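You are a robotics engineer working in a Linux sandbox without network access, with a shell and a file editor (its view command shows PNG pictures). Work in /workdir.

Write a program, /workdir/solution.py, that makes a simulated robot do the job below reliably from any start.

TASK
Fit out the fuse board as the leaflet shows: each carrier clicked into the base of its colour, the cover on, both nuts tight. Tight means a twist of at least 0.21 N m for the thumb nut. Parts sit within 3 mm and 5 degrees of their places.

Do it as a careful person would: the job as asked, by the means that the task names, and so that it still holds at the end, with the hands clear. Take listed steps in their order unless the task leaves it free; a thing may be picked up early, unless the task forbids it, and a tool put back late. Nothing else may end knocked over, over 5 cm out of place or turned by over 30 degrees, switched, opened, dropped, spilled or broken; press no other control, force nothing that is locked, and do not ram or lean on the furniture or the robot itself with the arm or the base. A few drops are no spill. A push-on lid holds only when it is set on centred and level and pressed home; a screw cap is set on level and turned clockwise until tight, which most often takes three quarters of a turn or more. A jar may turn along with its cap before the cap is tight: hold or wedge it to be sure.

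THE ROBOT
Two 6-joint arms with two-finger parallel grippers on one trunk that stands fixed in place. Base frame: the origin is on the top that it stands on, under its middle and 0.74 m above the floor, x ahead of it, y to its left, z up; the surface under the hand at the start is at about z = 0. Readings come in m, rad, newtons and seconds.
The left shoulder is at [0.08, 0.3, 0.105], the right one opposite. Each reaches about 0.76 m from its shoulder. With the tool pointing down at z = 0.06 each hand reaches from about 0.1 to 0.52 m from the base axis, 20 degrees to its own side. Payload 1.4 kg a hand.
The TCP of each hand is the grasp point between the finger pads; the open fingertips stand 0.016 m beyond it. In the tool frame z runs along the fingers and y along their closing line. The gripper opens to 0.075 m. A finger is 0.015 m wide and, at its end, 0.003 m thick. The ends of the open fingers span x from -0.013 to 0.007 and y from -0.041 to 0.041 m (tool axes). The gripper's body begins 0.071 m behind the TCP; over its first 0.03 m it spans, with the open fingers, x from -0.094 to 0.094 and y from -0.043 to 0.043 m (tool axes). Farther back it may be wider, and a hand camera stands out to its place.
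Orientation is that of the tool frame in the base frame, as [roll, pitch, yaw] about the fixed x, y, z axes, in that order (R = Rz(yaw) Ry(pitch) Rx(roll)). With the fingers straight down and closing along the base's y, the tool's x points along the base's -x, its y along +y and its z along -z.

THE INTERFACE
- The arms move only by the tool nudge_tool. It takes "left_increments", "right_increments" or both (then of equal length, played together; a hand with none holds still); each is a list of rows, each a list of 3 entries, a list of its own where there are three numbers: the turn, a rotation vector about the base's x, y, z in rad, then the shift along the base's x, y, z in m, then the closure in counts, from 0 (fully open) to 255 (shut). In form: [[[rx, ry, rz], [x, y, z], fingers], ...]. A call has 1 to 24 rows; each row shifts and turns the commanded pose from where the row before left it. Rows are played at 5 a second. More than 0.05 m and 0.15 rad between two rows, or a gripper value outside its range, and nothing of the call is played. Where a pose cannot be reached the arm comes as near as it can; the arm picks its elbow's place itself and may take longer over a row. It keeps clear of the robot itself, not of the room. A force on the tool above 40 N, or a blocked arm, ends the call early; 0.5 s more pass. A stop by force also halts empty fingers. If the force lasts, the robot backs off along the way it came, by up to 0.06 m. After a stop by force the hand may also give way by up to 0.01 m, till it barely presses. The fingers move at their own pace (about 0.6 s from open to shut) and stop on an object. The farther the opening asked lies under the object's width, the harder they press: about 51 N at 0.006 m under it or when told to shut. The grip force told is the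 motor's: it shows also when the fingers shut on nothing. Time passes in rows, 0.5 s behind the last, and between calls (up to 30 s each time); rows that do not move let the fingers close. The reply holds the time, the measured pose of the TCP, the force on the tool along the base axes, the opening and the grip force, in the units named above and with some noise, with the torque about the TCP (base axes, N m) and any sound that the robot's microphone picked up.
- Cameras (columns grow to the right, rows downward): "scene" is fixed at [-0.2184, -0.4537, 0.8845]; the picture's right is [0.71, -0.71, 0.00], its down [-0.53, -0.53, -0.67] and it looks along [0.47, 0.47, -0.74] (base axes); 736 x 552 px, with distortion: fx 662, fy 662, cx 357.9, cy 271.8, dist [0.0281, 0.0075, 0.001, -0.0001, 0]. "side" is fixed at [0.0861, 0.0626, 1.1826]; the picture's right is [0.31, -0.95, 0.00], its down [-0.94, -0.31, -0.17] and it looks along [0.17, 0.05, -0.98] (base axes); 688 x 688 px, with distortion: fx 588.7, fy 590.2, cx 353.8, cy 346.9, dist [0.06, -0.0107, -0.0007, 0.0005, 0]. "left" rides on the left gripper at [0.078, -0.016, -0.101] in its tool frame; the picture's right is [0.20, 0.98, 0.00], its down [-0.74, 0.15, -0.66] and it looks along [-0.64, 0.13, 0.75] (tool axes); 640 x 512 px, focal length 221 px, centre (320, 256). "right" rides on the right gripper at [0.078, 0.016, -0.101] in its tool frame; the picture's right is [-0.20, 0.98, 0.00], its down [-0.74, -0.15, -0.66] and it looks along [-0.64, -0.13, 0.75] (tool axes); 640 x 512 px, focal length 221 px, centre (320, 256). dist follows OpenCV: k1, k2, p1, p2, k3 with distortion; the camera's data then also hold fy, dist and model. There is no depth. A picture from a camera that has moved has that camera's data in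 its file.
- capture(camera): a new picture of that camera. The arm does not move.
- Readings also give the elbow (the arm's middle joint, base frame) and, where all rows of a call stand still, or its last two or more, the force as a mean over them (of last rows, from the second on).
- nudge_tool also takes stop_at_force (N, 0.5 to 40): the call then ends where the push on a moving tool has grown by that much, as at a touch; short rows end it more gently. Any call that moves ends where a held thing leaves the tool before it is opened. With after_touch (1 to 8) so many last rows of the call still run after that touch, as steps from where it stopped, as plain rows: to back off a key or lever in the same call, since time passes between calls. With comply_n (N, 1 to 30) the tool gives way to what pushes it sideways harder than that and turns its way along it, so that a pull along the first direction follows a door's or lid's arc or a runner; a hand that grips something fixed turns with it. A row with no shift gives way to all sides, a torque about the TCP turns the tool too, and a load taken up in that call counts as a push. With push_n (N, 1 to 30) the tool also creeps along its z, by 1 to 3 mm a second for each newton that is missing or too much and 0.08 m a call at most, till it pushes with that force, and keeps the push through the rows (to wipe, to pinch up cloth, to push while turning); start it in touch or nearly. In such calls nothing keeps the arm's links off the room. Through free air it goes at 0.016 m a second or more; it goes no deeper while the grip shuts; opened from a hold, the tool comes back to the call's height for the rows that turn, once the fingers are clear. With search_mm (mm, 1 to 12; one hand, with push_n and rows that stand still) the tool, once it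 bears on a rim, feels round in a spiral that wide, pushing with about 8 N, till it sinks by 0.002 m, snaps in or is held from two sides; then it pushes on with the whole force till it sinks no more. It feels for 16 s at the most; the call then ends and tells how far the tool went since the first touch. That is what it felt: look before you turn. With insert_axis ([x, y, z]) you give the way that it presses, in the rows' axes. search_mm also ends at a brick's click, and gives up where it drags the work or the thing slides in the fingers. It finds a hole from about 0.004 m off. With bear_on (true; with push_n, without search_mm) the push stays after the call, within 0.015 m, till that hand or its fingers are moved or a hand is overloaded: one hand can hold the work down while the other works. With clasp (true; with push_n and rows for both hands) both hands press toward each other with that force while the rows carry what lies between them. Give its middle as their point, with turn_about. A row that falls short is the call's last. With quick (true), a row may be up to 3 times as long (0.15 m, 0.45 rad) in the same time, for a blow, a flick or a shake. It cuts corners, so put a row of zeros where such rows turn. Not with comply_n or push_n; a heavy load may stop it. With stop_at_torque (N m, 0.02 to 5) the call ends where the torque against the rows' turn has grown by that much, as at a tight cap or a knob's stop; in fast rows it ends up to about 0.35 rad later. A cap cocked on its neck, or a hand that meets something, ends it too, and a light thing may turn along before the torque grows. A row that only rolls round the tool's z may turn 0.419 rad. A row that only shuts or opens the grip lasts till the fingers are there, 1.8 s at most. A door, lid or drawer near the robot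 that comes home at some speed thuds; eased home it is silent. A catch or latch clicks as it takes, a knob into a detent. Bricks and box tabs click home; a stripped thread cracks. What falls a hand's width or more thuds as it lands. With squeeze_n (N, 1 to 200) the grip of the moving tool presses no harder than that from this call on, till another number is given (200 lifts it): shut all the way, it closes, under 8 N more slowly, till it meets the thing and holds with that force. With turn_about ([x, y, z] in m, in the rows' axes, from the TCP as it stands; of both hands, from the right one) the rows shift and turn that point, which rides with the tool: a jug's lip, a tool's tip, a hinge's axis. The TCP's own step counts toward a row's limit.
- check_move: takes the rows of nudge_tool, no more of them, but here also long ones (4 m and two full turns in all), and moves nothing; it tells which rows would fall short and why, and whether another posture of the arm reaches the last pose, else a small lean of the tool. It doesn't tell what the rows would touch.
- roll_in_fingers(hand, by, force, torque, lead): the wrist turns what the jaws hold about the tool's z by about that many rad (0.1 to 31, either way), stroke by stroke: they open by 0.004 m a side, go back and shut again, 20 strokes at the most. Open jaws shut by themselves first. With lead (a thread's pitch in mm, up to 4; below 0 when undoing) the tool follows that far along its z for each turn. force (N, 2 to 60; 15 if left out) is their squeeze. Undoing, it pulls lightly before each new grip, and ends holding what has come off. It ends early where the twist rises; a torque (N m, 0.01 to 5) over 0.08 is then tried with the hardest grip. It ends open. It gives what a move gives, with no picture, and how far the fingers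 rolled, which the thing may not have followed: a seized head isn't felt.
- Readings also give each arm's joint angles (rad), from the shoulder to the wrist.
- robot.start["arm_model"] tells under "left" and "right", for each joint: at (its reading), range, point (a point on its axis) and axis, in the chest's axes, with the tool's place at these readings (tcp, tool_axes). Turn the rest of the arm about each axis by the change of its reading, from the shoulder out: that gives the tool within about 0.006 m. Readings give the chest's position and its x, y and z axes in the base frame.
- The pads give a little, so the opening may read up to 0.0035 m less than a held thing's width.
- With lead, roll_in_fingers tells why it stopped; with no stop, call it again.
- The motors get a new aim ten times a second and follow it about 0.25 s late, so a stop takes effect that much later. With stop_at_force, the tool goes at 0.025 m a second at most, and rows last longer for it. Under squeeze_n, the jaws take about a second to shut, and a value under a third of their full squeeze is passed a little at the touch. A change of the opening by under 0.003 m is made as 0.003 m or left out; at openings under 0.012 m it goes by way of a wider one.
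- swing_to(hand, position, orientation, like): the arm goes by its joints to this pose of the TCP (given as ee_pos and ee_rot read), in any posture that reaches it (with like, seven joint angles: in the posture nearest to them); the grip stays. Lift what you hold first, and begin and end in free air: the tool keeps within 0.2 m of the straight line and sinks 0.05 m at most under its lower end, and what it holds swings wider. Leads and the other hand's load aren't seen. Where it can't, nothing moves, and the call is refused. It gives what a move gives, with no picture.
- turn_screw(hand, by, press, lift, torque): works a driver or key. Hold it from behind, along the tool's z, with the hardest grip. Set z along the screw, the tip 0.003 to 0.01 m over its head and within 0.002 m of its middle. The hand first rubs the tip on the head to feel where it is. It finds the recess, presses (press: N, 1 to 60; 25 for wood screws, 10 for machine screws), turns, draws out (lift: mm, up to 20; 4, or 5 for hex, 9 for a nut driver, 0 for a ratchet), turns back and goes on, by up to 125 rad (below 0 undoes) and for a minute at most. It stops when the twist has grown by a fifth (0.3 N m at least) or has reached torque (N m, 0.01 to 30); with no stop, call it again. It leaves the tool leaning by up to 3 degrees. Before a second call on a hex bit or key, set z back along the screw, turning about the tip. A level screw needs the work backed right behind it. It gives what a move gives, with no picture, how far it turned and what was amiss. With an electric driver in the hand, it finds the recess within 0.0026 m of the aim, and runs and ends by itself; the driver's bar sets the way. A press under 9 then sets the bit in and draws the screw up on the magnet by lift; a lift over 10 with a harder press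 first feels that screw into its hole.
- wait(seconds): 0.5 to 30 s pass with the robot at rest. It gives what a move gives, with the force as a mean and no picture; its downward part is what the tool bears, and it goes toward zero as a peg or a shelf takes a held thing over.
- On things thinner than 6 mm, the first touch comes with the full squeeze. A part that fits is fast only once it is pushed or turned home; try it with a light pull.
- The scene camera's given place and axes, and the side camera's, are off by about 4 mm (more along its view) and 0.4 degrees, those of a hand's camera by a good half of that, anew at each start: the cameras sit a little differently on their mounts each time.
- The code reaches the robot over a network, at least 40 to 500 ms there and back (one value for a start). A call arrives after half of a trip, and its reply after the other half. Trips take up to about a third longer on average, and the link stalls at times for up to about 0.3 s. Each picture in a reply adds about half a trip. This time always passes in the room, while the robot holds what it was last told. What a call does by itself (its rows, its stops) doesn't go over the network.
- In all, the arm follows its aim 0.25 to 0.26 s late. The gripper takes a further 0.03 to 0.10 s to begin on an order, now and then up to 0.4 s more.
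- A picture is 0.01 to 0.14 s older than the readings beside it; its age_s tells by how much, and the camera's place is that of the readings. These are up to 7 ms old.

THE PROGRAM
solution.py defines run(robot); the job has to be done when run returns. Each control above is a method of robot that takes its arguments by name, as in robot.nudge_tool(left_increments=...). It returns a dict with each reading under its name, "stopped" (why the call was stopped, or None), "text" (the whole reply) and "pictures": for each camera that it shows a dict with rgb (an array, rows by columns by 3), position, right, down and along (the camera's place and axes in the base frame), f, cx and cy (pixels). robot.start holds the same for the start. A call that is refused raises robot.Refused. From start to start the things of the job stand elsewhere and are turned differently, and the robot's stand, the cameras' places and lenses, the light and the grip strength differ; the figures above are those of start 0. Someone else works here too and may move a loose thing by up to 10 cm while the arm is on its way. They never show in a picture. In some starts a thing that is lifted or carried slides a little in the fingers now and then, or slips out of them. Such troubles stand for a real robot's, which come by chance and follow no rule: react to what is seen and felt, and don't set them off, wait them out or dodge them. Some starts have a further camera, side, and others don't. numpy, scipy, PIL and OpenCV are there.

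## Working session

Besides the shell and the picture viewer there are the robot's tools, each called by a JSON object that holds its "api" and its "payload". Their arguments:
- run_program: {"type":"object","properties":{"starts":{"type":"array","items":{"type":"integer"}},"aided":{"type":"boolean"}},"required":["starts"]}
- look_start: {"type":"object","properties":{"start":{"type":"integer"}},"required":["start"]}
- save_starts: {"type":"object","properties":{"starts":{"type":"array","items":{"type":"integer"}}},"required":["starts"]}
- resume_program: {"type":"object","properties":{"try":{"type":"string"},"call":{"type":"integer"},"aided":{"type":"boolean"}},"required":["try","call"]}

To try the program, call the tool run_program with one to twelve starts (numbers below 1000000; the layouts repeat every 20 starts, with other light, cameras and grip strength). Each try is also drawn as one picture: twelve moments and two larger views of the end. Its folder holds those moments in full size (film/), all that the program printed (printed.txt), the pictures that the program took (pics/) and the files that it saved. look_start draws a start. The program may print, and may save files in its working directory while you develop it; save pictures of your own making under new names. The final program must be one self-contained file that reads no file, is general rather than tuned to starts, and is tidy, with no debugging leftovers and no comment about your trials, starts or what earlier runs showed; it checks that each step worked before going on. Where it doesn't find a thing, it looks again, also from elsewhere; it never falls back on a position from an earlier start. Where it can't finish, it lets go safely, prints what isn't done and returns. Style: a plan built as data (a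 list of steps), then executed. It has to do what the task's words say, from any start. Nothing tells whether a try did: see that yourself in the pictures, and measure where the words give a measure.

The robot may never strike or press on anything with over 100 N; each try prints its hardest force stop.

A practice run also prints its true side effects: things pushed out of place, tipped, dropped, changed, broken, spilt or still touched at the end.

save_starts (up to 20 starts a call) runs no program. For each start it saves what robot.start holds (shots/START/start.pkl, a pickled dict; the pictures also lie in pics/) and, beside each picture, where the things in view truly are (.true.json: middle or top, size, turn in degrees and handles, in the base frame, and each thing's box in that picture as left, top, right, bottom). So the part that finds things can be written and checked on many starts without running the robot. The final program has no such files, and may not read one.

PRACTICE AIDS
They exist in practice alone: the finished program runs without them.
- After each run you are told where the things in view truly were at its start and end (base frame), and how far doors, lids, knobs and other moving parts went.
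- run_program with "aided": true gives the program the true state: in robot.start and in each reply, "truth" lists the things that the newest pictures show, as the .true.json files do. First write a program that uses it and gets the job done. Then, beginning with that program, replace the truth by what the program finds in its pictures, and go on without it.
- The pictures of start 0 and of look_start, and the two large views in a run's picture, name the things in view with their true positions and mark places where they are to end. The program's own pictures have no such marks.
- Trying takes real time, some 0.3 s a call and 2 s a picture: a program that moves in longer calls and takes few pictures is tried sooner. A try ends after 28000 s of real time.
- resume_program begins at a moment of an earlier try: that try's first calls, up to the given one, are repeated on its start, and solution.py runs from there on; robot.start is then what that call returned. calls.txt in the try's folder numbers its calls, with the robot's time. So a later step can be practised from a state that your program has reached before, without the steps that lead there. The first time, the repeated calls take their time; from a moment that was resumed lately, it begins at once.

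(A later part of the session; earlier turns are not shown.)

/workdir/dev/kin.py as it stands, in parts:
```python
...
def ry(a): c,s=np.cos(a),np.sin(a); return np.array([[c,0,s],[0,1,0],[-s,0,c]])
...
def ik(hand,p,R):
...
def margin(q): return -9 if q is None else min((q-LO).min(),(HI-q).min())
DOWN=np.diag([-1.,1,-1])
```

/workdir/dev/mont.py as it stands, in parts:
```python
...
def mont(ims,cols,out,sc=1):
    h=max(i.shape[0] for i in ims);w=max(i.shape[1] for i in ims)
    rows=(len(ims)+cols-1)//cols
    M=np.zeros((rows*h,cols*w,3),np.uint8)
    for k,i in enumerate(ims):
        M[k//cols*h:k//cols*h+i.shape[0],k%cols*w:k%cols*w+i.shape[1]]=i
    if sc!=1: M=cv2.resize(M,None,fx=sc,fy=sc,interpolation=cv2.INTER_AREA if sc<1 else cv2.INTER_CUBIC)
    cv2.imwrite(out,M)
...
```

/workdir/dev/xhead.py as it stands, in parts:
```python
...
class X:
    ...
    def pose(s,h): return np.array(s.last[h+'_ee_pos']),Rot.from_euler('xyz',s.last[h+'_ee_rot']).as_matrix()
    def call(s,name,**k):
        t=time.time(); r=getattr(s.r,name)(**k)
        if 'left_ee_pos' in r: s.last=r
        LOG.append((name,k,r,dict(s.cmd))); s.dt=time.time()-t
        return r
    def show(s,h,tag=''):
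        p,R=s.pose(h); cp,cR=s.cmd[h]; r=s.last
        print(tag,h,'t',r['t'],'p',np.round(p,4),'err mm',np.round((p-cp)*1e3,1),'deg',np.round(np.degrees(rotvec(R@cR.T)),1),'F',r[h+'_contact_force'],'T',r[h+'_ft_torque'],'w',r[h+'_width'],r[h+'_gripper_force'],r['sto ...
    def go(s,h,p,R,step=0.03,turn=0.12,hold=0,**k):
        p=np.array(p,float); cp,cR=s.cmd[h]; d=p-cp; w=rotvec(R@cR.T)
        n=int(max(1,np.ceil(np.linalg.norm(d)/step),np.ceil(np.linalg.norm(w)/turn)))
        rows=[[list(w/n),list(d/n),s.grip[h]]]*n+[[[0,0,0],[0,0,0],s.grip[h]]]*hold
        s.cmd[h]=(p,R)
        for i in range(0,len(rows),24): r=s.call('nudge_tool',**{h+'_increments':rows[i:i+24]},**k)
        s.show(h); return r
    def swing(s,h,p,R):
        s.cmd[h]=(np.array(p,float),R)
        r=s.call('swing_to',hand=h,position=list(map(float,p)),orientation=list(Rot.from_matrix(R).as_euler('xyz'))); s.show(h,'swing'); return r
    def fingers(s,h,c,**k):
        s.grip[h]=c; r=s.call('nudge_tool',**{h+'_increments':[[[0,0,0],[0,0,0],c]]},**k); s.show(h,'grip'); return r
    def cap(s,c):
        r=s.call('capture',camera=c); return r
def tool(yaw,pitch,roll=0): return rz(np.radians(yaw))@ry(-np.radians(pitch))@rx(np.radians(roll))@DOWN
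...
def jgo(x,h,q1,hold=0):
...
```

```bash
cd /workdir/dev; cat > ho.py <<'EOF'
from kin import *
import itertools
def giver_in_part(sw,cam,pitch):
    # tool z along sw*W (into the part), camera toward top (cam=+1) or blades (-1)
    z=np.array([0,sw,0.]); x=np.array([0,0,cam*1.]); y=np.cross(z,x); R=np.array([x,y,z]).T
    return R@ry(np.radians(pitch))
def best(giver,sw,cam,gp,P,N=30000):
    recv='left' if giver=='right' else 'right'; rng=np.random.default_rng(0)
    Rg=giver_in_part(sw,cam,gp); Rr=ry(-np.radians(P))@DOWN; out=[]
    Rs=Rot.random(N,random_state=1).as_matrix()
    for R in Rs:
        p=rng.uniform((0.25,-0.1,0.16),(0.42,0.1,0.3))
        a=margin(ik(giver,p,R@Rg))
        if a<0.2: continue
        b=min(margin(ik(recv,p-R@Rr[:,2]*d,R@Rr)) for d in(0,0.06))
        out.append((min(a,b),p,R))
    return max(out,key=lambda t:t[0])
if __name__=='__main__':
  np.set_printoptions(precision=2,suppress=True)
  for sw,cam,gp,P in itertools.product((1,-1),(1,-1),(0,),(10,35)):
    m,p,R=best('right',sw,cam,gp,P); Rg=R@giver_in_part(sw,cam,gp); Rr=R@ry(-np.radians(P))@DOWN
    print(sw,cam,gp,P,'m %.2f'%m,p,'gz',Rg[:,2],'gx',Rg[:,0],'rz',Rr[:,2],'rx',Rr[:,0])
EOF
python ho.py
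```

```text
1 1 0 10 m 0.73 [ 0.37 -0.03  0.27] gz [ 0.21  0.8  -0.57] gx [-0.82  0.46  0.35] rz [ 0.9  -0.39 -0.21] rx [-0.39 -0.46 -0.8 ]
1 1 0 35 m 0.59 [ 0.42 -0.08  0.25] gz [ 0.37  0.76 -0.53] gx [-0.67  0.61  0.42] rz [ 0.92 -0.39  0.09] rx [-0.14 -0.51 -0.85]
1 -1 0 10 m 1.03 [0.37 0.02 0.25] gz [ 0.43  0.8  -0.41] gx [ 0.56 -0.6  -0.57] rz [ 0.68 -0.59 -0.44] rx [-0.6  -0.09 -0.8 ]
1 -1 0 35 m 0.99 [ 0.31 -0.05  0.23] gz [ 0.38  0.79 -0.49] gx [ 0.21 -0.59 -0.78] rz [ 0.69 -0.59 -0.41] rx [-0.61 -0.18 -0.77]
-1 1 0 10 m 0.40 [0.31 0.07 0.23] gz [-0.28  0.76 -0.59] gx [-0.87  0.05  0.48] rz [ 0.79 -0.16 -0.59] rx [0.54 0.63 0.56]
-1 1 0 35 m 0.44 [0.28 0.07 0.2 ] gz [-0.19  0.65 -0.74] gx [-0.97 -0.03  0.22] rz [ 0.73 -0.41 -0.55] rx [0.66 0.64 0.39]
-1 -1 0 10 m 0.36 [ 0.26 -0.06  0.19] gz [-0.21  0.68 -0.7 ] gx [ 0.35 -0.62 -0.7 ] rz [ 0.19 -0.68 -0.71] rx [ 0.96  0.28 -0.01]
-1 -1 0 35 m 0.31 [0.26 0.06 0.19] gz [-0.47  0.72 -0.51] gx [ 0.65 -0.11 -0.75] rz [ 0.19 -0.49 -0.85] rx [ 0.86  0.5  -0.1 ]
```

```bash
cd /workdir/dev; cat > p1.py <<'EOF'
def giver_in_part(sw,cam,pitch):
    z=np.array([0,sw,0.]); x=np.array([0,0,cam*1.]); y=np.cross(z,x); R=np.array([x,y,z]).T
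    return R@ry(np.radians(pitch))
def best(giver,cam,gp,P,N=4000):
    recv='left' if giver=='right' else 'right'; rng=np.random.default_rng(0)
    Rg=giver_in_part(1,cam,gp); Rr=ry(-np.radians(P))@DOWN; out=[]
    for R in Rot.random(N,random_state=1).as_matrix():
        p=rng.uniform((0.25,-0.1,0.2),(0.38,0.1,0.3))
        a=margin(ik(giver,p,R@Rg))
        if a<0.2: continue
        b=min(margin(ik(recv,p-R@Rr[:,2]*d,R@Rr)) for d in(0,0.06))
        out.append((min(a,b),p,R@Rg,R@Rr))
    return max(out,key=lambda t:t[0])
def body(x):
    for cam,P in((-1,20),(1,20)):
        m,p,Rg,Rr=best('right',cam,0,P); print('case',cam,m,p)
        x.fingers('right',92); x.fingers('left',130)
        jgo(x,'left',ik('left',p-Rr[:,2]*0.1,Rr)); x.show('left')
        jgo(x,'right',ik('right',p,Rg)); x.show('right')
        for d in(0.06,0.04,0.03,0.02,0.01,0.0,-0.005):
            r=x.go('left',p-Rr[:,2]*d,Rr,step=0.01); print(d,[l for l in r['text'].split('\n') if 'reach' in l or 'robot' in l])
            if d in(0.04,0.0): x.cap('left'); x.cap('scene')
        x.cmd['left']=x.pose('left')
        x.go('left',p-Rr[:,2]*0.12,Rr)
        jgo(x,'right',ik('right',np.array([.35,-.25,.18]),tool(0,30)))
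    # command after a force stop
    jgo(x,'right',ik('right',np.array([.30,-.5,.08]),tool(-40,0))); x.fingers('right',255)
    for f in (3,6,15):
        r=x.go('right',(.30,-.5,-0.01),tool(-40,0),step=0.01,stop_at_force=f); print(r['text'])
        r=x.call('nudge_tool',right_increments=[[[0,0,0],[0,0,0],255]]*3); x.show('right','still'); print(r.get('right_mean force'))
        r=x.call('nudge_tool',right_increments=[[[0,0,0],[0,0,0.02],255]]*2); x.show('right','up40')
        x.swing('right',(.30,-.5,.06),tool(-40,0))
EOF
cat kin.py xhead.py p1.py > ../solution.py
```

```text
(no output)
```

{"api": "run_program", "payload": {"starts": [0]}}

```text
start 0: the program ran to its end; ended at 59 s after 48 calls; force stops 0; side effects: none; picture: runs/005_start0/film.png
truly, at the start (base frame, m): fuse base middle [0.328, 0.2, 0.012], turned -174.0 degrees; fuse base middle [0.317, 0.031, 0.012], turned 106.0 degrees; fuse base middle [0.258, 0.14, 0.012], turned 115.0 degrees; fuse base middle [0.465, 0.286, 0.012], turned 13.0 degrees; fuse base middle [0.227, 0.194, 0.012], turned 94.0 degrees; fuse base middle [0.263, 0.279, 0.012], turned 80.0 degrees; fuse cover middle [0.346, 0.507, 0.032], turned 164.0 degrees; fuse carrier middle [0.189, -0.115, 0.011], turned 2.0 degrees; fuse carrier middle [0.313, -0.052, 0.011], turned -38.0 degrees; fuse carrier middle [0.225, -0.043, 0.011], turned 3.0 degrees; fuse carrier middle [0.184, 0.104, 0.011], turned 55.0 degrees; fuse carrier middle [0.354, -0.403, 0.011], turned 87.0 degrees; fuse carrier middle [0.139, -0.042, 0.011], turned -41.0 degrees; thumb nut middle [0.191, -0.318, 0.008], turned 20.0 degrees; thumb nut middle [0.121, -0.183, 0.008], turned 101.0 degrees; carrier holder middle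 [0.375, -0.235, 0.01], turned -90.0 degrees
truly, at the end (base frame, m): fuse base middle [0.328, 0.2, 0.012], turned -174.0 degrees; fuse base middle [0.317, 0.031, 0.012], turned 106.0 degrees; fuse base middle [0.258, 0.14, 0.012], turned 115.0 degrees; fuse base middle [0.465, 0.286, 0.012], turned 13.0 degrees; fuse base middle [0.227, 0.194, 0.012], turned 94.0 degrees; fuse base middle [0.263, 0.279, 0.012], turned 80.0 degrees; fuse cover middle [0.346, 0.507, 0.032], turned 164.0 degrees; fuse carrier middle [0.189, -0.115, 0.011], turned 2.0 degrees; fuse carrier middle [0.313, -0.052, 0.011], turned -38.0 degrees; fuse carrier middle [0.225, -0.043, 0.011], turned 3.0 degrees; fuse carrier middle [0.184, 0.104, 0.011], turned 55.0 degrees; fuse carrier middle [0.354, -0.403, 0.011], turned 87.0 degrees; fuse carrier middle [0.139, -0.042, 0.011], turned -41.0 degrees; thumb nut middle [0.191, -0.318, 0.008], turned 20.0 degrees; thumb nut middle [0.121, -0.183, 0.008], turned 101.0 degrees; carrier holder middle [0.375, -0.235, 0.01], turned -90.0 degrees
4]
chest position: [-0.0002, 0.0001, 0.1052]
chest axes: [[1.0, 0.0, 0.0], [0.0, 1.0, 0.0], [0.0, 0.0, 1.0]]
stopped in row 6 (right hand): the force on the tool changed by as much as was asked; the commanded pose now lies on the row's line, as far along as the tool got
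still right t 50.8 p [ 0.2989 -0.4992  0.0186] err mm [-1.1  0.8 28.6] deg [-0.2  0.  -0. ] F [0.4, 0.6, -0.1] T [0.02, 0.03, 0.03] w 0.0 39.8 None [] 0.7s
[-0.71, 0.76, 0.08]
up40 right t 51.8 p [ 0.2992 -0.4993  0.0505] err mm [-0.8  0.7 60.5] deg [ 0.3  0.7 -0.1] F [1.5, -1.6, -1.5] T [-0.05, -0.06, -0.03] w 0.0 39.4 None [] 1.0s
swing right t 52.6 p [ 0.2995 -0.4988  0.0517] err mm [-0.5  1.2 -8.3] deg [ 0.3  0.7 -0. ] F [0.0, -0.4, -1.6] T [-0.04, -0.04, 0.0] w 0.0 39.3 None [] 0.4s
 right t 56.0 p [ 0.2975 -0.4976  0.0204] err mm [-2.5  2.4 30.4] deg [ 0.   0.4 -0. ] F [0.8, -0.4, 0.9] T [0.07, 0.08, 0.02] w 0.0 39.6 stopped in row 7 (right hand): the force on the tool changed by as much as was asked; the commanded pose now lies on the row's line, as far along as the tool got [] 1.9s
t: 56.0
left_ee_pos: [0.2252, -0.0306, 0.2349]
left_ee_rot: [-1.669, 0.595, -2.12]
left_contact_force: [-0.5, -0.4, 0.1]
left_ft_torque: [0.0, 0.04, 0.0]
left_width: 0.037
left_gripper_force: 0.0
left_joint angles: [1.398, -0.449, 0.0, 2.501, -0.351, 2.47, 1.077]
left_elbow: [0.0439, 0.3929, 0.3429]
right_ee_pos: [0.2975, -0.4976, 0.0204]
right_ee_rot: [-3.138, -0.005, 2.443]
right_contact_force: [0.8, -0.4, 0.9]
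right_ft_torque: [0.07, 0.08, 0.02]
right_width: 0.0
right_gripper_force: 39.6
right_joint angles: [-0.693, 0.382, 0.0, 1.792, 0.974, 1.574, 0.005]
right_elbow: [0.151, -0.376, 0.3499]
right joints allow a turn about the tool's z of: [2.094, -2.094]
chest position: [-0.0002, 0.0001, 0.1052]
chest axes: [[1.0, 0.0, 0.0], [0.0, 1.0, 0.0], [0.0, 0.0, 1.0]]
stopped in row 7 (right hand): the force on the tool changed by as much as was asked; the commanded pose now lies on the row's line, as far along as the tool got
still right t 57.2 p [ 0.2976 -0.4976  0.0203] err mm [-2.4  2.4 30.3] deg [ 0.   0.4 -0. ] F [-0.3, 0.0, 1.1] T [0.02, 0.06, 0.0] w 0.0 39.2 None [] 1.1s
[-0.44, 0.4, 0.56]
up40 right t 58.2 p [ 0.2989 -0.4978  0.0502] err mm [-1.1  2.2 60.2] deg [ 0.2  0.6 -0. ] F [-0.9, 2.0, -1.8] T [-0.06, -0.04, -0.03] w 0.0 39.6 None [] 0.8s
swing right t 59.0 p [ 0.2997 -0.499   0.0537] err mm [-0.3  1.  -6.3] deg [ 0.2  0.5 -0. ] F [-0.3, 0.7, -2.0] T [-0.08, -0.01, -0.01] w 0.0 38.8 None [] 0.5s
```

```bash
cd /workdir/runs/005_start0; grep -v -E "^(left_|right_|chest|t:|right joints)" printed.txt | cut -c1-260 | head -70; ls pics
```

```text
case -1 0.9065088508945891 [ 0.31180524 -0.0740253   0.23660803]
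grip right t 1.1 p [ 0.396  -0.2947  0.1243] err mm [0.  0.4 0. ] deg [-0.   0.   0.1] F [-0.4, 0.2, -0.6] T [0.01, 0.04, -0.01] w 0.0481 0.1 None [] 0.8s
grip left t 2.1 p [0.3979 0.2949 0.1187] err mm [ 0.1 -0.3  0. ] deg [ 0.   0.  -0.1] F [0.2, -0.4, 0.5] T [-0.05, -0.02, 0.01] w 0.037 0.0 None [] 0.7s
 left t 4.7 p [0.2721 0.0075 0.279 ] err mm [1.5 0.3 1.1] deg [0.7 0.2 0.6] F [1.8, -0.6, 0.4] T [-0.01, -0.03, 0.05] w 0.037 0.1 None [] 1.7s
 right t 7.9 p [ 0.3101 -0.0746  0.2334] err mm [-1.7 -0.6 -3.2] deg [-0.   0.9 -0. ] F [0.5, 0.0, -0.8] T [0.04, 0.04, -0.02] w 0.0481 0.1 None [] 1.9s
 left t 9.4 p [ 0.2843 -0.0231  0.2642] err mm [-2.8  2.2  2.8] deg [ 0.2 -0.2 -0.4] F [-0.6, -0.5, 0.6] T [0.05, 0.06, -0.02] w 0.037 0.1 None [] 1.9s
0.06 []
 left t 10.6 p [ 0.2917 -0.0389  0.2492] err mm [-3.6  2.6 -3.9] deg [ 0.8  0.4 -0.6] F [-0.9, 1.8, 0.0] T [0.07, 0.04, -0.03] w 0.037 0.0 None [] 1.1s
0.04 []
 left t 11.7 p [ 0.2963 -0.0454  0.246 ] err mm [-3.1  4.3 -3. ] deg [ 0.8  0.3 -0.2] F [-1.3, 2.4, -2.2] T [0.04, 0.03, -0.04] w 0.037 0.0 None [] 0.8s
0.03 []
 left t 12.5 p [ 0.3001 -0.0508  0.2433] err mm [-3.5  7.  -1.6] deg [ 0.9  0.3 -0.1] F [-1.7, 4.2, -1.1] T [-0.04, 0.04, -0.12] w 0.0368 0.0 None [] 0.6s
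0.02 []
 left t 13.2 p [ 0.3025 -0.0568  0.2394] err mm [-5.2  9.1 -1.3] deg [ 1.2  0.6 -0.4] F [-1.9, 6.5, -1.1] T [-0.04, 0.0, -0.19] w 0.0368 0.1 None [] 0.7s
0.01 []
 left t 14.2 p [ 0.3049 -0.0635  0.235 ] err mm [-6.9 10.5 -1.6] deg [ 1.4  0.7 -0.7] F [-4.1, 8.2, -0.2] T [-0.07, 0.05, -0.2] w 0.0368 0.2 None [] 0.8s
0.0 []
 left t 15.2 p [ 0.3109 -0.0704  0.2304] err mm [-3.   7.7 -4.1] deg [ 1.3  0.6 -0.2] F [-0.9, 4.4, -0.5] T [-0.18, 0.01, -0.07] w 0.0368 0.0 None [] 0.9s
-0.005 []
 left t 16.6 p [0.2681 0.0136 0.2914] err mm [ 5.8 -9.8  5.3] deg [-1.2 -0.8  0.9] F [0.4, -1.9, 0.7] T [-0.05, -0.02, 0.04] w 0.037 0.0 None [] 1.7s
case 1 0.49187076544515396 [ 0.3279207  -0.07793366  0.21277447]
grip right t 20.4 p [ 0.3503 -0.2486  0.1788] err mm [ 0.3  1.4 -1.2] deg [ 0.1 -0.5  0.7] F [-1.4, 0.9, -1.2] T [0.0, -0.03, 0.05] w 0.0481 0.0 None [] 1.2s
grip left t 21.2 p [0.2681 0.0137 0.2913] err mm [ 5.8 -9.7  5.2] deg [-1.2 -0.8  0.9] F [-0.2, -1.2, -0.3] T [-0.03, -0.06, 0.02] w 0.037 0.1 None [] 0.5s
 left t 23.1 p [ 0.2434 -0.0397  0.2295] err mm [ 3.8 -7.5  6.5] deg [-0.6 -1.2  0.4] F [0.1, 0.6, 2.0] T [0.18, 0.02, -0.05] w 0.037 0.1 None [] 1.5s
 right t 25.5 p [ 0.3288 -0.0809  0.2115] err mm [ 0.9 -3.  -1.3] deg [-0.4 -0.5 -0.1] F [-1.0, -1.1, -0.7] T [-0.05, -0.03, -0.02] w 0.0481 0.1 None [] 1.8s
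 left t 27.1 p [ 0.2764 -0.053   0.216 ] err mm [ 1.5 -2.5 -2.9] deg [-0.  -0.7  1.2] F [-1.4, 3.3, -0.6] T [0.07, 0.02, 0.05] w 0.037 0.0 None [] 1.7s
0.06 []
 left t 28.1 p [ 0.2935 -0.0636  0.2149] err mm [ 0.9 -3.9 -2. ] deg [-0.1 -0.7  1.1] F [-1.8, 2.4, -0.3] T [0.06, 0.04, 0.09] w 0.037 0.0 None [] 0.5s
0.04 []
 left t 29.3 p [ 0.3022 -0.0672  0.2141] err mm [ 0.8 -3.  -1.7] deg [-0.2 -0.6  1.1] F [-1.4, 2.2, -0.4] T [0.06, 0.0, 0.08] w 0.037 0.0 None [] 0.7s
0.03 []
 left t 30.1 p [ 0.3114 -0.0725  0.2132] err mm [ 1.2 -3.7 -1.6] deg [-0.1 -0.6  1.2] F [-2.0, 4.3, -1.7] T [-0.03, 0.05, 0.05] w 0.037 0.1 None [] 0.4s
0.02 []
 left t 31.1 p [ 0.3202 -0.0773  0.2122] err mm [ 1.1 -3.9 -1.6] deg [-0.2 -0.6  1.1] F [-1.1, 2.1, 0.5] T [0.02, 0.03, 0.05] w 0.037 0.0 None [] 0.5s
0.01 []
 left t 31.9 p [ 0.3279 -0.0828  0.2111] err mm [-0.  -4.9 -1.7] deg [-0.2 -0.6  1.1] F [-2.2, 2.8, 0.2] T [0.05, 0.06, 0.07] w 0.037 0.1 None [] 0.5s
0.0 []
 left t 32.9 p [ 0.3329 -0.0846  0.2104] err mm [ 0.6 -4.4 -1.9] deg [-0.2 -0.6  1.1] F [-2.0, 2.7, -1.6] T [0.02, -0.04, 0.03] w 0.037 0.1 None [] 0.5s
-0.005 []
 left t 34.5 p [ 0.225  -0.0306  0.2358] err mm [ 3.1 -7.5 10.7] deg [-1.3 -0.9 -1. ] F [1.5, -2.3, 1.8] T [-0.06, 0.02, -0.06] w 0.037 0.1 None [] 1.0s
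grip right t 40.0 p [ 0.302  -0.4999  0.081 ] err mm [2.  0.1 1. ] deg [-0.7 -0.3 -0.2] F [-0.5, 2.1, 0.4] T [-0.06, -0.01, -0.03] w 0.0 39.4 None [] 1.1s
 right t 43.7 p [ 0.2995 -0.4993  0.0196] err mm [-0.5  0.7 29.6] deg [-0.4  0.1 -0.1] F [0.2, 0.1, -0.2] T [0.03, 0.04, -0.02] w 0.0 39.7 stopped in row 8 (right hand): the force on the tool changed by as much as was asked; the commanded pose now lies on the 
stopped in row 8 (right hand): the force on the tool changed by as much as was asked; the commanded pose now lies on the row's line, as far along as the tool got
still right t 44.9 p [ 0.2994 -0.4994  0.0196] err mm [-0.6  0.6 29.6] deg [-0.4  0.1 -0.1] F [-0.7, 0.5, -0.5] T [0.01, 0.04, 0.0] w 0.0 39.2 None [] 0.6s
[-0.96, 0.5, 0.1]
up40 right t 45.9 p [ 0.3004 -0.4986  0.0507] err mm [ 0.4  1.4 60.7] deg [ 0.4  0.8 -0.1] F [-1.5, 1.8, -1.8] T [-0.08, -0.02, 0.0] w 0.0 39.4 None [] 0.9s
swing right t 46.6 p [ 0.2998 -0.4989  0.0523] err mm [-0.2  1.1 -7.7] deg [ 0.4  0.8 -0.2] F [0.5, -0.7, -1.4] T [-0.04, -0.02, -0.02] w 0.0 39.3 None [] 0.4s
 right t 49.7 p [ 0.2988 -0.4994  0.0186] err mm [-1.2  0.6 28.6] deg [-0.3  0.  -0.1] F [0.1, 0.6, 0.4] T [0.0, 0.01, 0.01] w 0.0 39.5 stopped in row 6 (right hand): the force on the tool changed by as much as was asked; the commanded pose now lies on the row
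stopped in row 6 (right hand): the force on the tool changed by as much as was asked; the commanded pose now lies on the row's line, as far along as the tool got
still right t 50.8 p [ 0.2989 -0.4992  0.0186] err mm [-1.1  0.8 28.6] deg [-0.2  0.  -0. ] F [0.4, 0.6, -0.1] T [0.02, 0.03, 0.03] w 0.0 39.8 None [] 0.7s
[-0.71, 0.76, 0.08]
up40 right t 51.8 p [ 0.2992 -0.4993  0.0505] err mm [-0.8  0.7 60.5] deg [ 0.3  0.7 -0.1] F [1.5, -1.6, -1.5] T [-0.05, -0.06, -0.03] w 0.0 39.4 None [] 1.0s
swing right t 52.6 p [ 0.2995 -0.4988  0.0517] err mm [-0.5  1.2 -8.3] deg [ 0.3  0.7 -0. ] F [0.0, -0.4, -1.6] T [-0.04, -0.04, 0.0] w 0.0 39.3 None [] 0.4s
 right t 56.0 p [ 0.2975 -0.4976  0.0204] err mm [-2.5  2.4 30.4] deg [ 0.   0.4 -0. ] F [0.8, -0.4, 0.9] T [0.07, 0.08, 0.02] w 0.0 39.6 stopped in row 7 (right hand): the force on the tool changed by as much as was asked; the commanded pose now lies on the r
stopped in row 7 (right hand): the force on the tool changed by as much as was asked; the commanded pose now lies on the row's line, as far along as the tool got
still right t 57.2 p [ 0.2976 -0.4976  0.0203] err mm [-2.4  2.4 30.3] deg [ 0.   0.4 -0. ] F [-0.3, 0.0, 1.1] T [0.02, 0.06, 0.0] w 0.0 39.2 None [] 1.1s
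[-0.44, 0.4, 0.56]
up40 right t 58.2 p [ 0.2989 -0.4978  0.0502] err mm [-1.1  2.2 60.2] deg [ 0.2  0.6 -0. ] F [-0.9, 2.0, -1.8] T [-0.06, -0.04, -0.03] w 0.0 39.6 None [] 0.8s
swing right t 59.0 p [ 0.2997 -0.499   0.0537] err mm [-0.3  1.  -6.3] deg [ 0.2  0.5 -0. ] F [-0.3, 0.7, -2.0] T [-0.08, -0.01, -0.01] w 0.0 38.8 None [] 0.5s
000_left.json
000_left.png
000_right.json
000_right.png
000_scene.json
000_scene.png
000_side.json
000_side.png
008_left.json
008_left.png
009_scene.json
009_scene.png
014_left.json
014_left.png
015_scene.json
015_scene.png
027_left.json
027_left.png
028_scene.json
028_scene.png
033_left.json
033_left.png
034_scene.json
034_scene.png
```

```bash
cd /workdir/dev; cat mont.py; python -c "
from mont import mont
import cv2
d='/workdir/runs/005_start0/pics/'
mont([cv2.imread(d+f)[:400,:640] for f in ('008_left.png','015_scene.png','027_left.png','034_scene.png')],2,'c.png')"
```

```text
import cv2,sys,numpy as np
def mont(ims,cols,out,sc=1):
    h=max(i.shape[0] for i in ims);w=max(i.shape[1] for i in ims)
    rows=(len(ims)+cols-1)//cols
    M=np.zeros((rows*h,cols*w,3),np.uint8)
    for k,i in enumerate(ims):
        M[k//cols*h:k//cols*h+i.shape[0],k%cols*w:k%cols*w+i.shape[1]]=i
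    if sc!=1: M=cv2.resize(M,None,fx=sc,fy=sc,interpolation=cv2.INTER_AREA if sc<1 else cv2.INTER_CUBIC)
    cv2.imwrite(out,M)
if __name__=='__main__':
    mont([cv2.imread(f) for f in sys.argv[4:]],int(sys.argv[2]),sys.argv[1],float(sys.argv[3]))
```

View /workdir/dev/c.png

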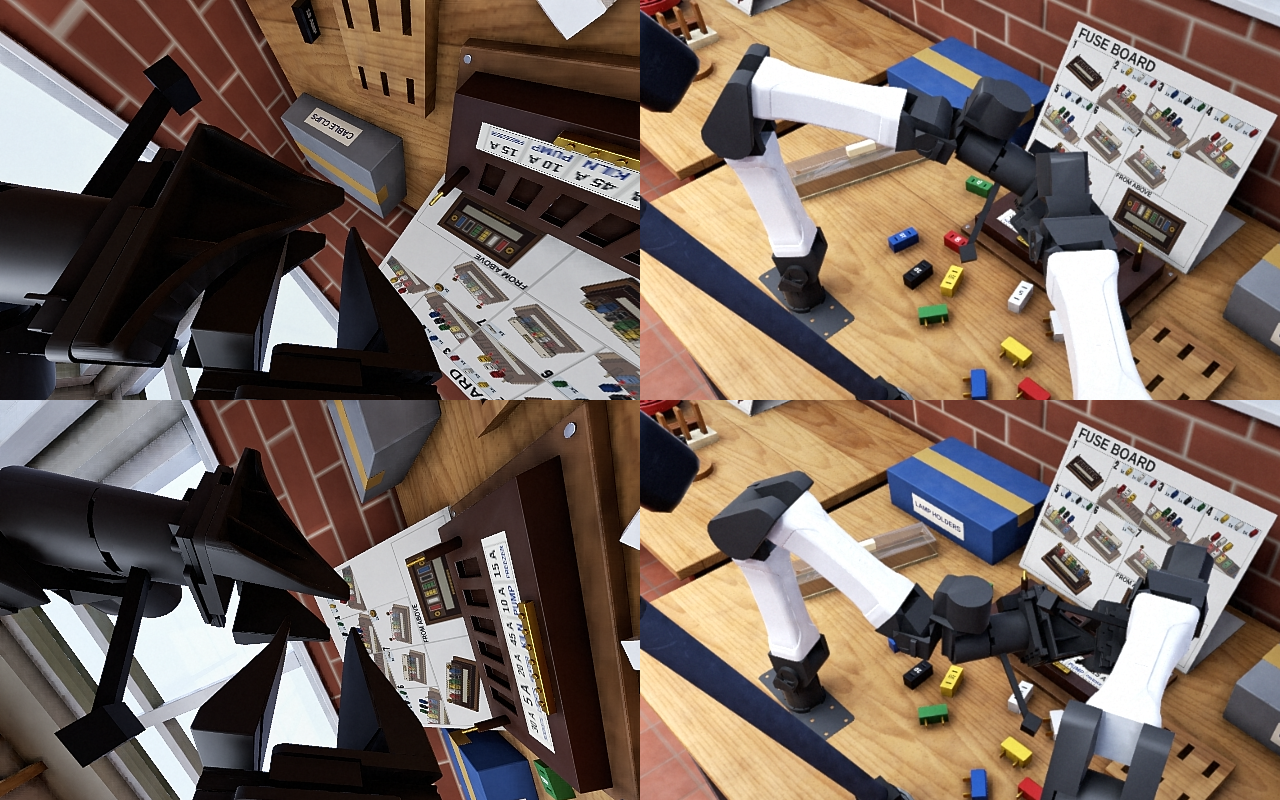

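```bash
cd /workdir/dev
cat cal4.py; python cal4.py | head -60; cat cal2.py | head -40; cat fing.py
```

```text
from ef import *
D=pickle.load(open('cal3.pkl','rb'))
def jac(h,q):
    F=frames(h,q); ax=[F[0][1][:,2],F[1][1][:,1],F[2][1][:,1],F[3][1][:,1],F[4][1][:,0],F[5][1][:,2]]
    return np.array([np.r_[np.cross(a,F[6][0]-F[j][0]),a] for j,a in enumerate(ax)]).T,F[6][1]
W=np.r_[[1e3]*3,[57.3*3]*3]
def feats(h,o,which):
    J,R=jac(h,o[:6]); Z=np.zeros((3,3)); out=[]
    if 'T' in which: out.append(np.block([[R,Z],[Z,R]]))
    if 'J' in which: out.append(J)
    if 'B' in which: out.append(np.eye(6))
    if 'G' in which: out.append((J*o[12:18])[:,1:5])
    if 'L' in which: out.append(J*np.sign(o[18:24]))
    if 'S' in which: out.append(J*np.sin(o[:6])); out.append(J*np.cos(o[:6]))
    if 'Q' in which: out.append(J*o[:6])
    return np.hstack(out)
for which in ('T','J','B','TJ','TJG','TJL','TJQ','TJGL','TJS','TJGS'):
    res=[]
    for (n,h),(O,rows,Rm,tm) in D.items():
        A=np.array([feats(h,o,which)*W[:,None] for o in O]); y=O[:,30:36]*W; w=np.ones(len(O))
        for it in range(5):
            AA=(A*w[:,None,None]).reshape(-1,A.shape[2]); x=np.linalg.solve(AA.T@AA+np.eye(A.shape[2])/0.03**2*0.3,AA.T@(y*w[:,None]).ravel()); r=y-A@x
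            e=np.linalg.norm(r,axis=1); w=1/np.sqrt(1+(e/np.median(e)/1.5)**4)
        res.append(1.48*np.median(np.abs(r),0)/[1,1,1,3,3,3])
        if which in('TJ','TJG'): print('   ',n,h,(x[:3]*1e3).round(1),np.degrees(x[3:]).round(2))
    print(which,np.mean(res,0).round(2))
T [1.95 2.7  2.37 1.   1.03 0.43]
J [1.98 2.77 1.77 0.33 0.48 0.23]
B [1.56 3.31 2.42 0.78 0.66 0.29]
    0 left [-1.9 -0.5 -1.5] [-0.36 -0.41  0.16 -0.98 -0.04  0.2  -0.49 -1.86  0.15]
    0 right [-3.4 -0.  -1.7] [ 0.63 -0.59  0.49  0.97 -0.43  0.98 -2.11  0.83  0.49]
    4 left [-0.3 -1.7 -5.7] [-0.26 -0.19 -1.82 -1.63 -0.84  1.61 -2.4  -2.96 -1.82]
    4 right [-3.  -0.2 -1.2] [ 0.04  0.01 -0.53  0.96 -0.05  0.3  -0.92  1.61 -0.53]
    16 left [ 2.7 -1.6 -8.2] [ 0.03 -0.32 -0.36 -0.36  0.31  0.11 -0.14 -0.81 -0.36]
    16 right [ 2.5 -0.9 -2.2] [ 0.42 -0.07 -0.58 -0.94  0.12  0.32  0.14 -2.41 -0.59]
TJ [1.39 1.41 1.55 0.34 0.36 0.25]
    0 left [-1.9 -0.3 -0.5] [-0.3  -0.38  0.14 -0.99 -0.55 -0.69 -0.42 -1.88  0.14  0.05  0.15  0.07  0.37]
    0 right [-4.2 -0.4 -1.3] [ 0.47 -0.38  0.59  1.16 -2.16  1.75 -2.57  1.08  0.59  0.18 -0.04  0.27 -0.02]
    4 left [-0.7 -1.3 -4.3] [-0.31 -0.14 -1.81 -1.62 -2.33  1.65 -2.32 -2.91 -1.82  0.18  0.01  0.07  0.51]
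    4 right [-3.3 -0.3  0.1] [-0.04  0.09 -0.48  1.02 -1.02 -1.05 -0.87  1.71 -0.49  0.1   0.24  0.11  0.3 ]
    16 left [ 2.6 -1.5 -7.1] [ 0.13 -0.26 -0.39 -0.41 -0.3  -2.5  -0.02 -0.92 -0.39  0.06  0.46 -0.06 -0.13]
    16 right [ 2.4 -0.8 -1. ] [ 0.36 -0.03 -0.56 -0.92 -0.48 -0.6   0.13 -2.35 -0.56  0.07  0.15  0.31  0.25]
TJG [1.21 1.52 1.1  0.34 0.3  0.24]
TJL [1.3  1.24 1.48 0.35 0.36 0.2 ]
TJQ [1.18 1.37 1.23 0.35 0.29 0.27]
TJGL [1.1  1.33 0.96 0.34 0.29 0.18]
TJS [1.13 1.17 1.21 0.32 0.3  0.23]
TJGS [1.01 1.16 1.05 0.3  0.31 0.24]
from cal1 import *
ALL=pickle.load(open('cal1.pkl','rb'))
G.update(bl=.052,bw=.022,bh=.024,cl=.048,cw=.022,c0=-.0035,c1=.0185,f=221.,cx=319.5,cy=255.5,sx=.04,sy=.045,sl=.036,sw=.012,ly=0,dpy=0)
for n in ALL:
    G[f'Bx{n}']=0;G[f'By{n}']=0
    for i,t in enumerate(truth.truth(n)):
        if t['name'] in('fuse base','fuse carrier'):
            for a in 'xyr': G[f'{a}{n}_{i}']=0
TR={n:truth.truth(n) for n in ALL}
def model(n,g):
    E=[];bx=[]
    for i,t in enumerate(TR[n]):
        c=np.array(t['centre']); R=rz(np.radians(t['yaw']))
        if t['name'] in('fuse base','fuse carrier'): c=c+(g[f'x{n}_{i}'],g[f'y{n}_{i}'],0); R=R@rz(g[f'r{n}_{i}']*20)
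        if t['name']=='fuse base': s=(g['bw'],g['bl'],g['bh']); c[2]=s[2]/2; E+=box_edges(c,s,R,True); bx.append((c,s,R))
        if t['name']=='carrier holder':
            E+=rect_edges(c+(0,0,0.01),0.14,0.15,R); bx.append((c,t['size'],R)); H=c
            for a in(-1,1):
                for b in(-1,0,1): E+=rect_edges(c+(a*g['sx'],b*g['sy'],0.01),g['sl'],g['sw'])
        if t['name']=='fuse carrier':
            c=c+R@((g['c0']+g['c1'])/2,0,0); s=(g['c1']-g['c0'],g['cl'],g['cw']); c[2]=s[2]/2; E+=box_edges(c,s,R,True); bx.append((c,s,R))
    B=np.array([H[0]+0.11+g[f'Bx{n}'],H[1]+0.285+g[f'By{n}'],0]); bx.append((B+(-0.028,0,0.017),(0.15,0.32,0.034),np.eye(3)))
    bx.append((B+(-0.089,0,0.039),(0.01,0.12,0.008),np.eye(3)))
    return np.array(board(B,g)+E),bx,B
keys=[k for k in G if k not in('plz','qx0','qx1','qy','ly','dpy')]
for it in range(4):
    Hs=np.zeros((len(keys),)*2); bs=np.zeros(len(keys)); allr=[]
    for n,(vs,masks) in ALL.items():
        E,bx,B=model(n,G); dE=[]
        for k in keys:
            g=dict(G); g[k]+=1e-4; dE.append((model(n,g)[0]-E)[:,:2]/1e-4)
        dE=np.array(dE)
        for v in vs:
            v.img=v.rgb.astype(np.float32); v.f[:]=G['f']; v.c[:]=G['cx'],G['cy']
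            try: v.q=refine(v,E,bx,masks[v.cam],(4,2.5) if it<2 else (2,))
            except Exception: v.q=(0,9,0)
            v.img=None
            if v.q[0]<150: continue
            I,U,q,nn=v.m; P=E[I,0]+(E[I,1]-E[I,0])*U[:,None]; uv=v.proj(P); r=((uv-q)*nn).sum(1); allr.append(r)
            JP=np.stack([((v.proj(P+1e-5*e)-uv)*nn).sum(1)/1e-5 for e in np.eye(3)],1)
from ef import *; from mont import mont
vs=views('004_start4')
def intool(v):
    h=v.cam; p=np.array(v.rd[h+'_ee_pos']); R=Rot.from_euler('xyz',v.rd[h+'_ee_rot']).as_matrix(); v.R=R.T@v.R0; v.t=R.T@(v.t0-p)
for i in (0,2,3,4,5,6,7,8): intool(vs[i])
def tri(obs):
    f=lambda x:np.concatenate([vs[i].proj(np.array([x[0],s*(x[1]+vs[i].rd[vs[i].cam+'_width']/2),x[2]]))-uv for i,s,uv in obs])
    r=least_squares(f,[0,0,0.]); print((r.x*1e3).round(1),np.abs(r.fun).max().round(1))
tri([(0,1,(384,208)),(0,-1,(256,231)),(5,-1,(256,211)),(5,1,(381,233)),(2,1,(319,220))])
tri([(0,1,(410,234)),(2,1,(331,248)),(5,-1,(232,237)),(7,-1,(286,246))])
tri([(0,1,(505,298)),(2,1,(384,312)),(5,-1,(143,301)),(7,-1,(224,311))])
tri([(0,1,(520,318)),(5,-1,(128,321)),(7,-1,(217,330))])
tri([(0,1,(436,305)),(5,-1,(208,308)),(0,-1,(212,333)),(5,1,(424,332))])
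tri([(0,1,(450,326)),(5,-1,(195,328)),(7,-1,(279,338))])
tri([(0,-1,(146,379)),(5,1,(488,377)),(7,1,(420,372))])
SEC=np.array([[.016,.007,-.006,.003],[0,.007,-.016,.005],[-.025,.007,-.040,.014],[-.05,.008,-.075,.024],[-.062,.008,-.092,.026]])
def finger(s,w):
    return [np.array([[x,s*(w/2+y),z] for z,xf,xb,t in SEC[k:k+2] for x in(xf,xb) for y in(0,t)]) for k in range(len(SEC)-1)]
ims=[]
for i in (0,3,5,8):
    v=vs[i]; im=cv2.resize((255*(v.rgb[...,::-1]/255.)**0.6).astype(np.uint8),None,fx=2,fy=2)
    for s in(1,-1):
        for P in finger(s,v.rd[v.cam+'_width']): cv2.polylines(im,[cv2.convexHull((v.proj(P)*2+.5).round().astype(np.int32))],True,(0,255,0))
    ims.append(im[380:800,220:1080])
mont(ims,2,'c.png')
```

{"api": "save_starts", "payload": {"starts": [20,21,22,23,24,25,26,27,28,29,30,31,32,33,34,35,36,37,38,39]}}

```text
shots/20: start.pkl, pics/000_scene.true.json, pics/000_right.true.json, pics/000_left.true.json, pics/000_side.true.json
shots/21: start.pkl, pics/000_scene.true.json, pics/000_right.true.json, pics/000_left.true.json, pics/000_side.true.json
shots/22: start.pkl, pics/000_scene.true.json, pics/000_right.true.json, pics/000_left.true.json, pics/000_side.true.json
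shots/23: start.pkl, pics/000_scene.true.json, pics/000_right.true.json, pics/000_left.true.json, pics/000_side.true.json
shots/24: start.pkl, pics/000_scene.true.json, pics/000_right.true.json, pics/000_left.true.json, pics/000_side.true.json
shots/25: start.pkl, pics/000_scene.true.json, pics/000_right.true.json, pics/000_left.true.json, pics/000_side.true.json
shots/26: start.pkl, pics/000_scene.true.json, pics/000_right.true.json, pics/000_left.true.json, pics/000_side.true.json
shots/27: start.pkl, pics/000_scene.true.json, pics/000_right.true.json, pics/000_left.true.json, pics/000_side.true.json
shots/28: start.pkl, pics/000_scene.true.json, pics/000_right.true.json, pics/000_left.true.json, pics/000_side.true.json
shots/29: start.pkl, pics/000_scene.true.json, pics/000_right.true.json, pics/000_left.true.json, pics/000_side.true.json
shots/30: start.pkl, pics/000_scene.true.json, pics/000_right.true.json, pics/000_left.true.json, pics/000_side.true.json
shots/31: start.pkl, pics/000_scene.true.json, pics/000_right.true.json, pics/000_left.true.json, pics/000_side.true.json
shots/32: start.pkl, pics/000_scene.true.json, pics/000_right.true.json, pics/000_left.true.json, pics/000_side.true.json
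shots/33: start.pkl, pics/000_scene.true.json, pics/000_right.true.json, pics/000_left.true.json, pics/000_side.true.json
shots/34: start.pkl, pics/000_scene.true.json, pics/000_right.true.json, pics/000_left.true.json, pics/000_side.true.json
shots/35: start.pkl, pics/000_scene.true.json, pics/000_right.true.json, pics/000_left.true.json, pics/000_side.true.json
shots/36: start.pkl, pics/000_scene.true.json, pics/000_right.true.json, pics/000_left.true.json, pics/000_side.true.json
shots/37: start.pkl, pics/000_scene.true.json, pics/000_right.true.json, pics/000_left.true.json, pics/000_side.true.json
shots/38: start.pkl, pics/000_scene.true.json, pics/000_right.true.json, pics/000_left.true.json, pics/000_side.true.json
shots/39: start.pkl, pics/000_scene.true.json, pics/000_right.true.json, pics/000_left.true.json, pics/000_side.true.json
```

```bash
cd /workdir/dev; python -c "
from mont import mont
import cv2
ims=[cv2.resize(cv2.imread(f'/workdir/shots/{n}/pics/000_right.png')[:260],(320,130),interpolation=cv2.INTER_AREA) for n in range(40)]
mont(ims,5,'c.png')"
```

```text
(no output)
```

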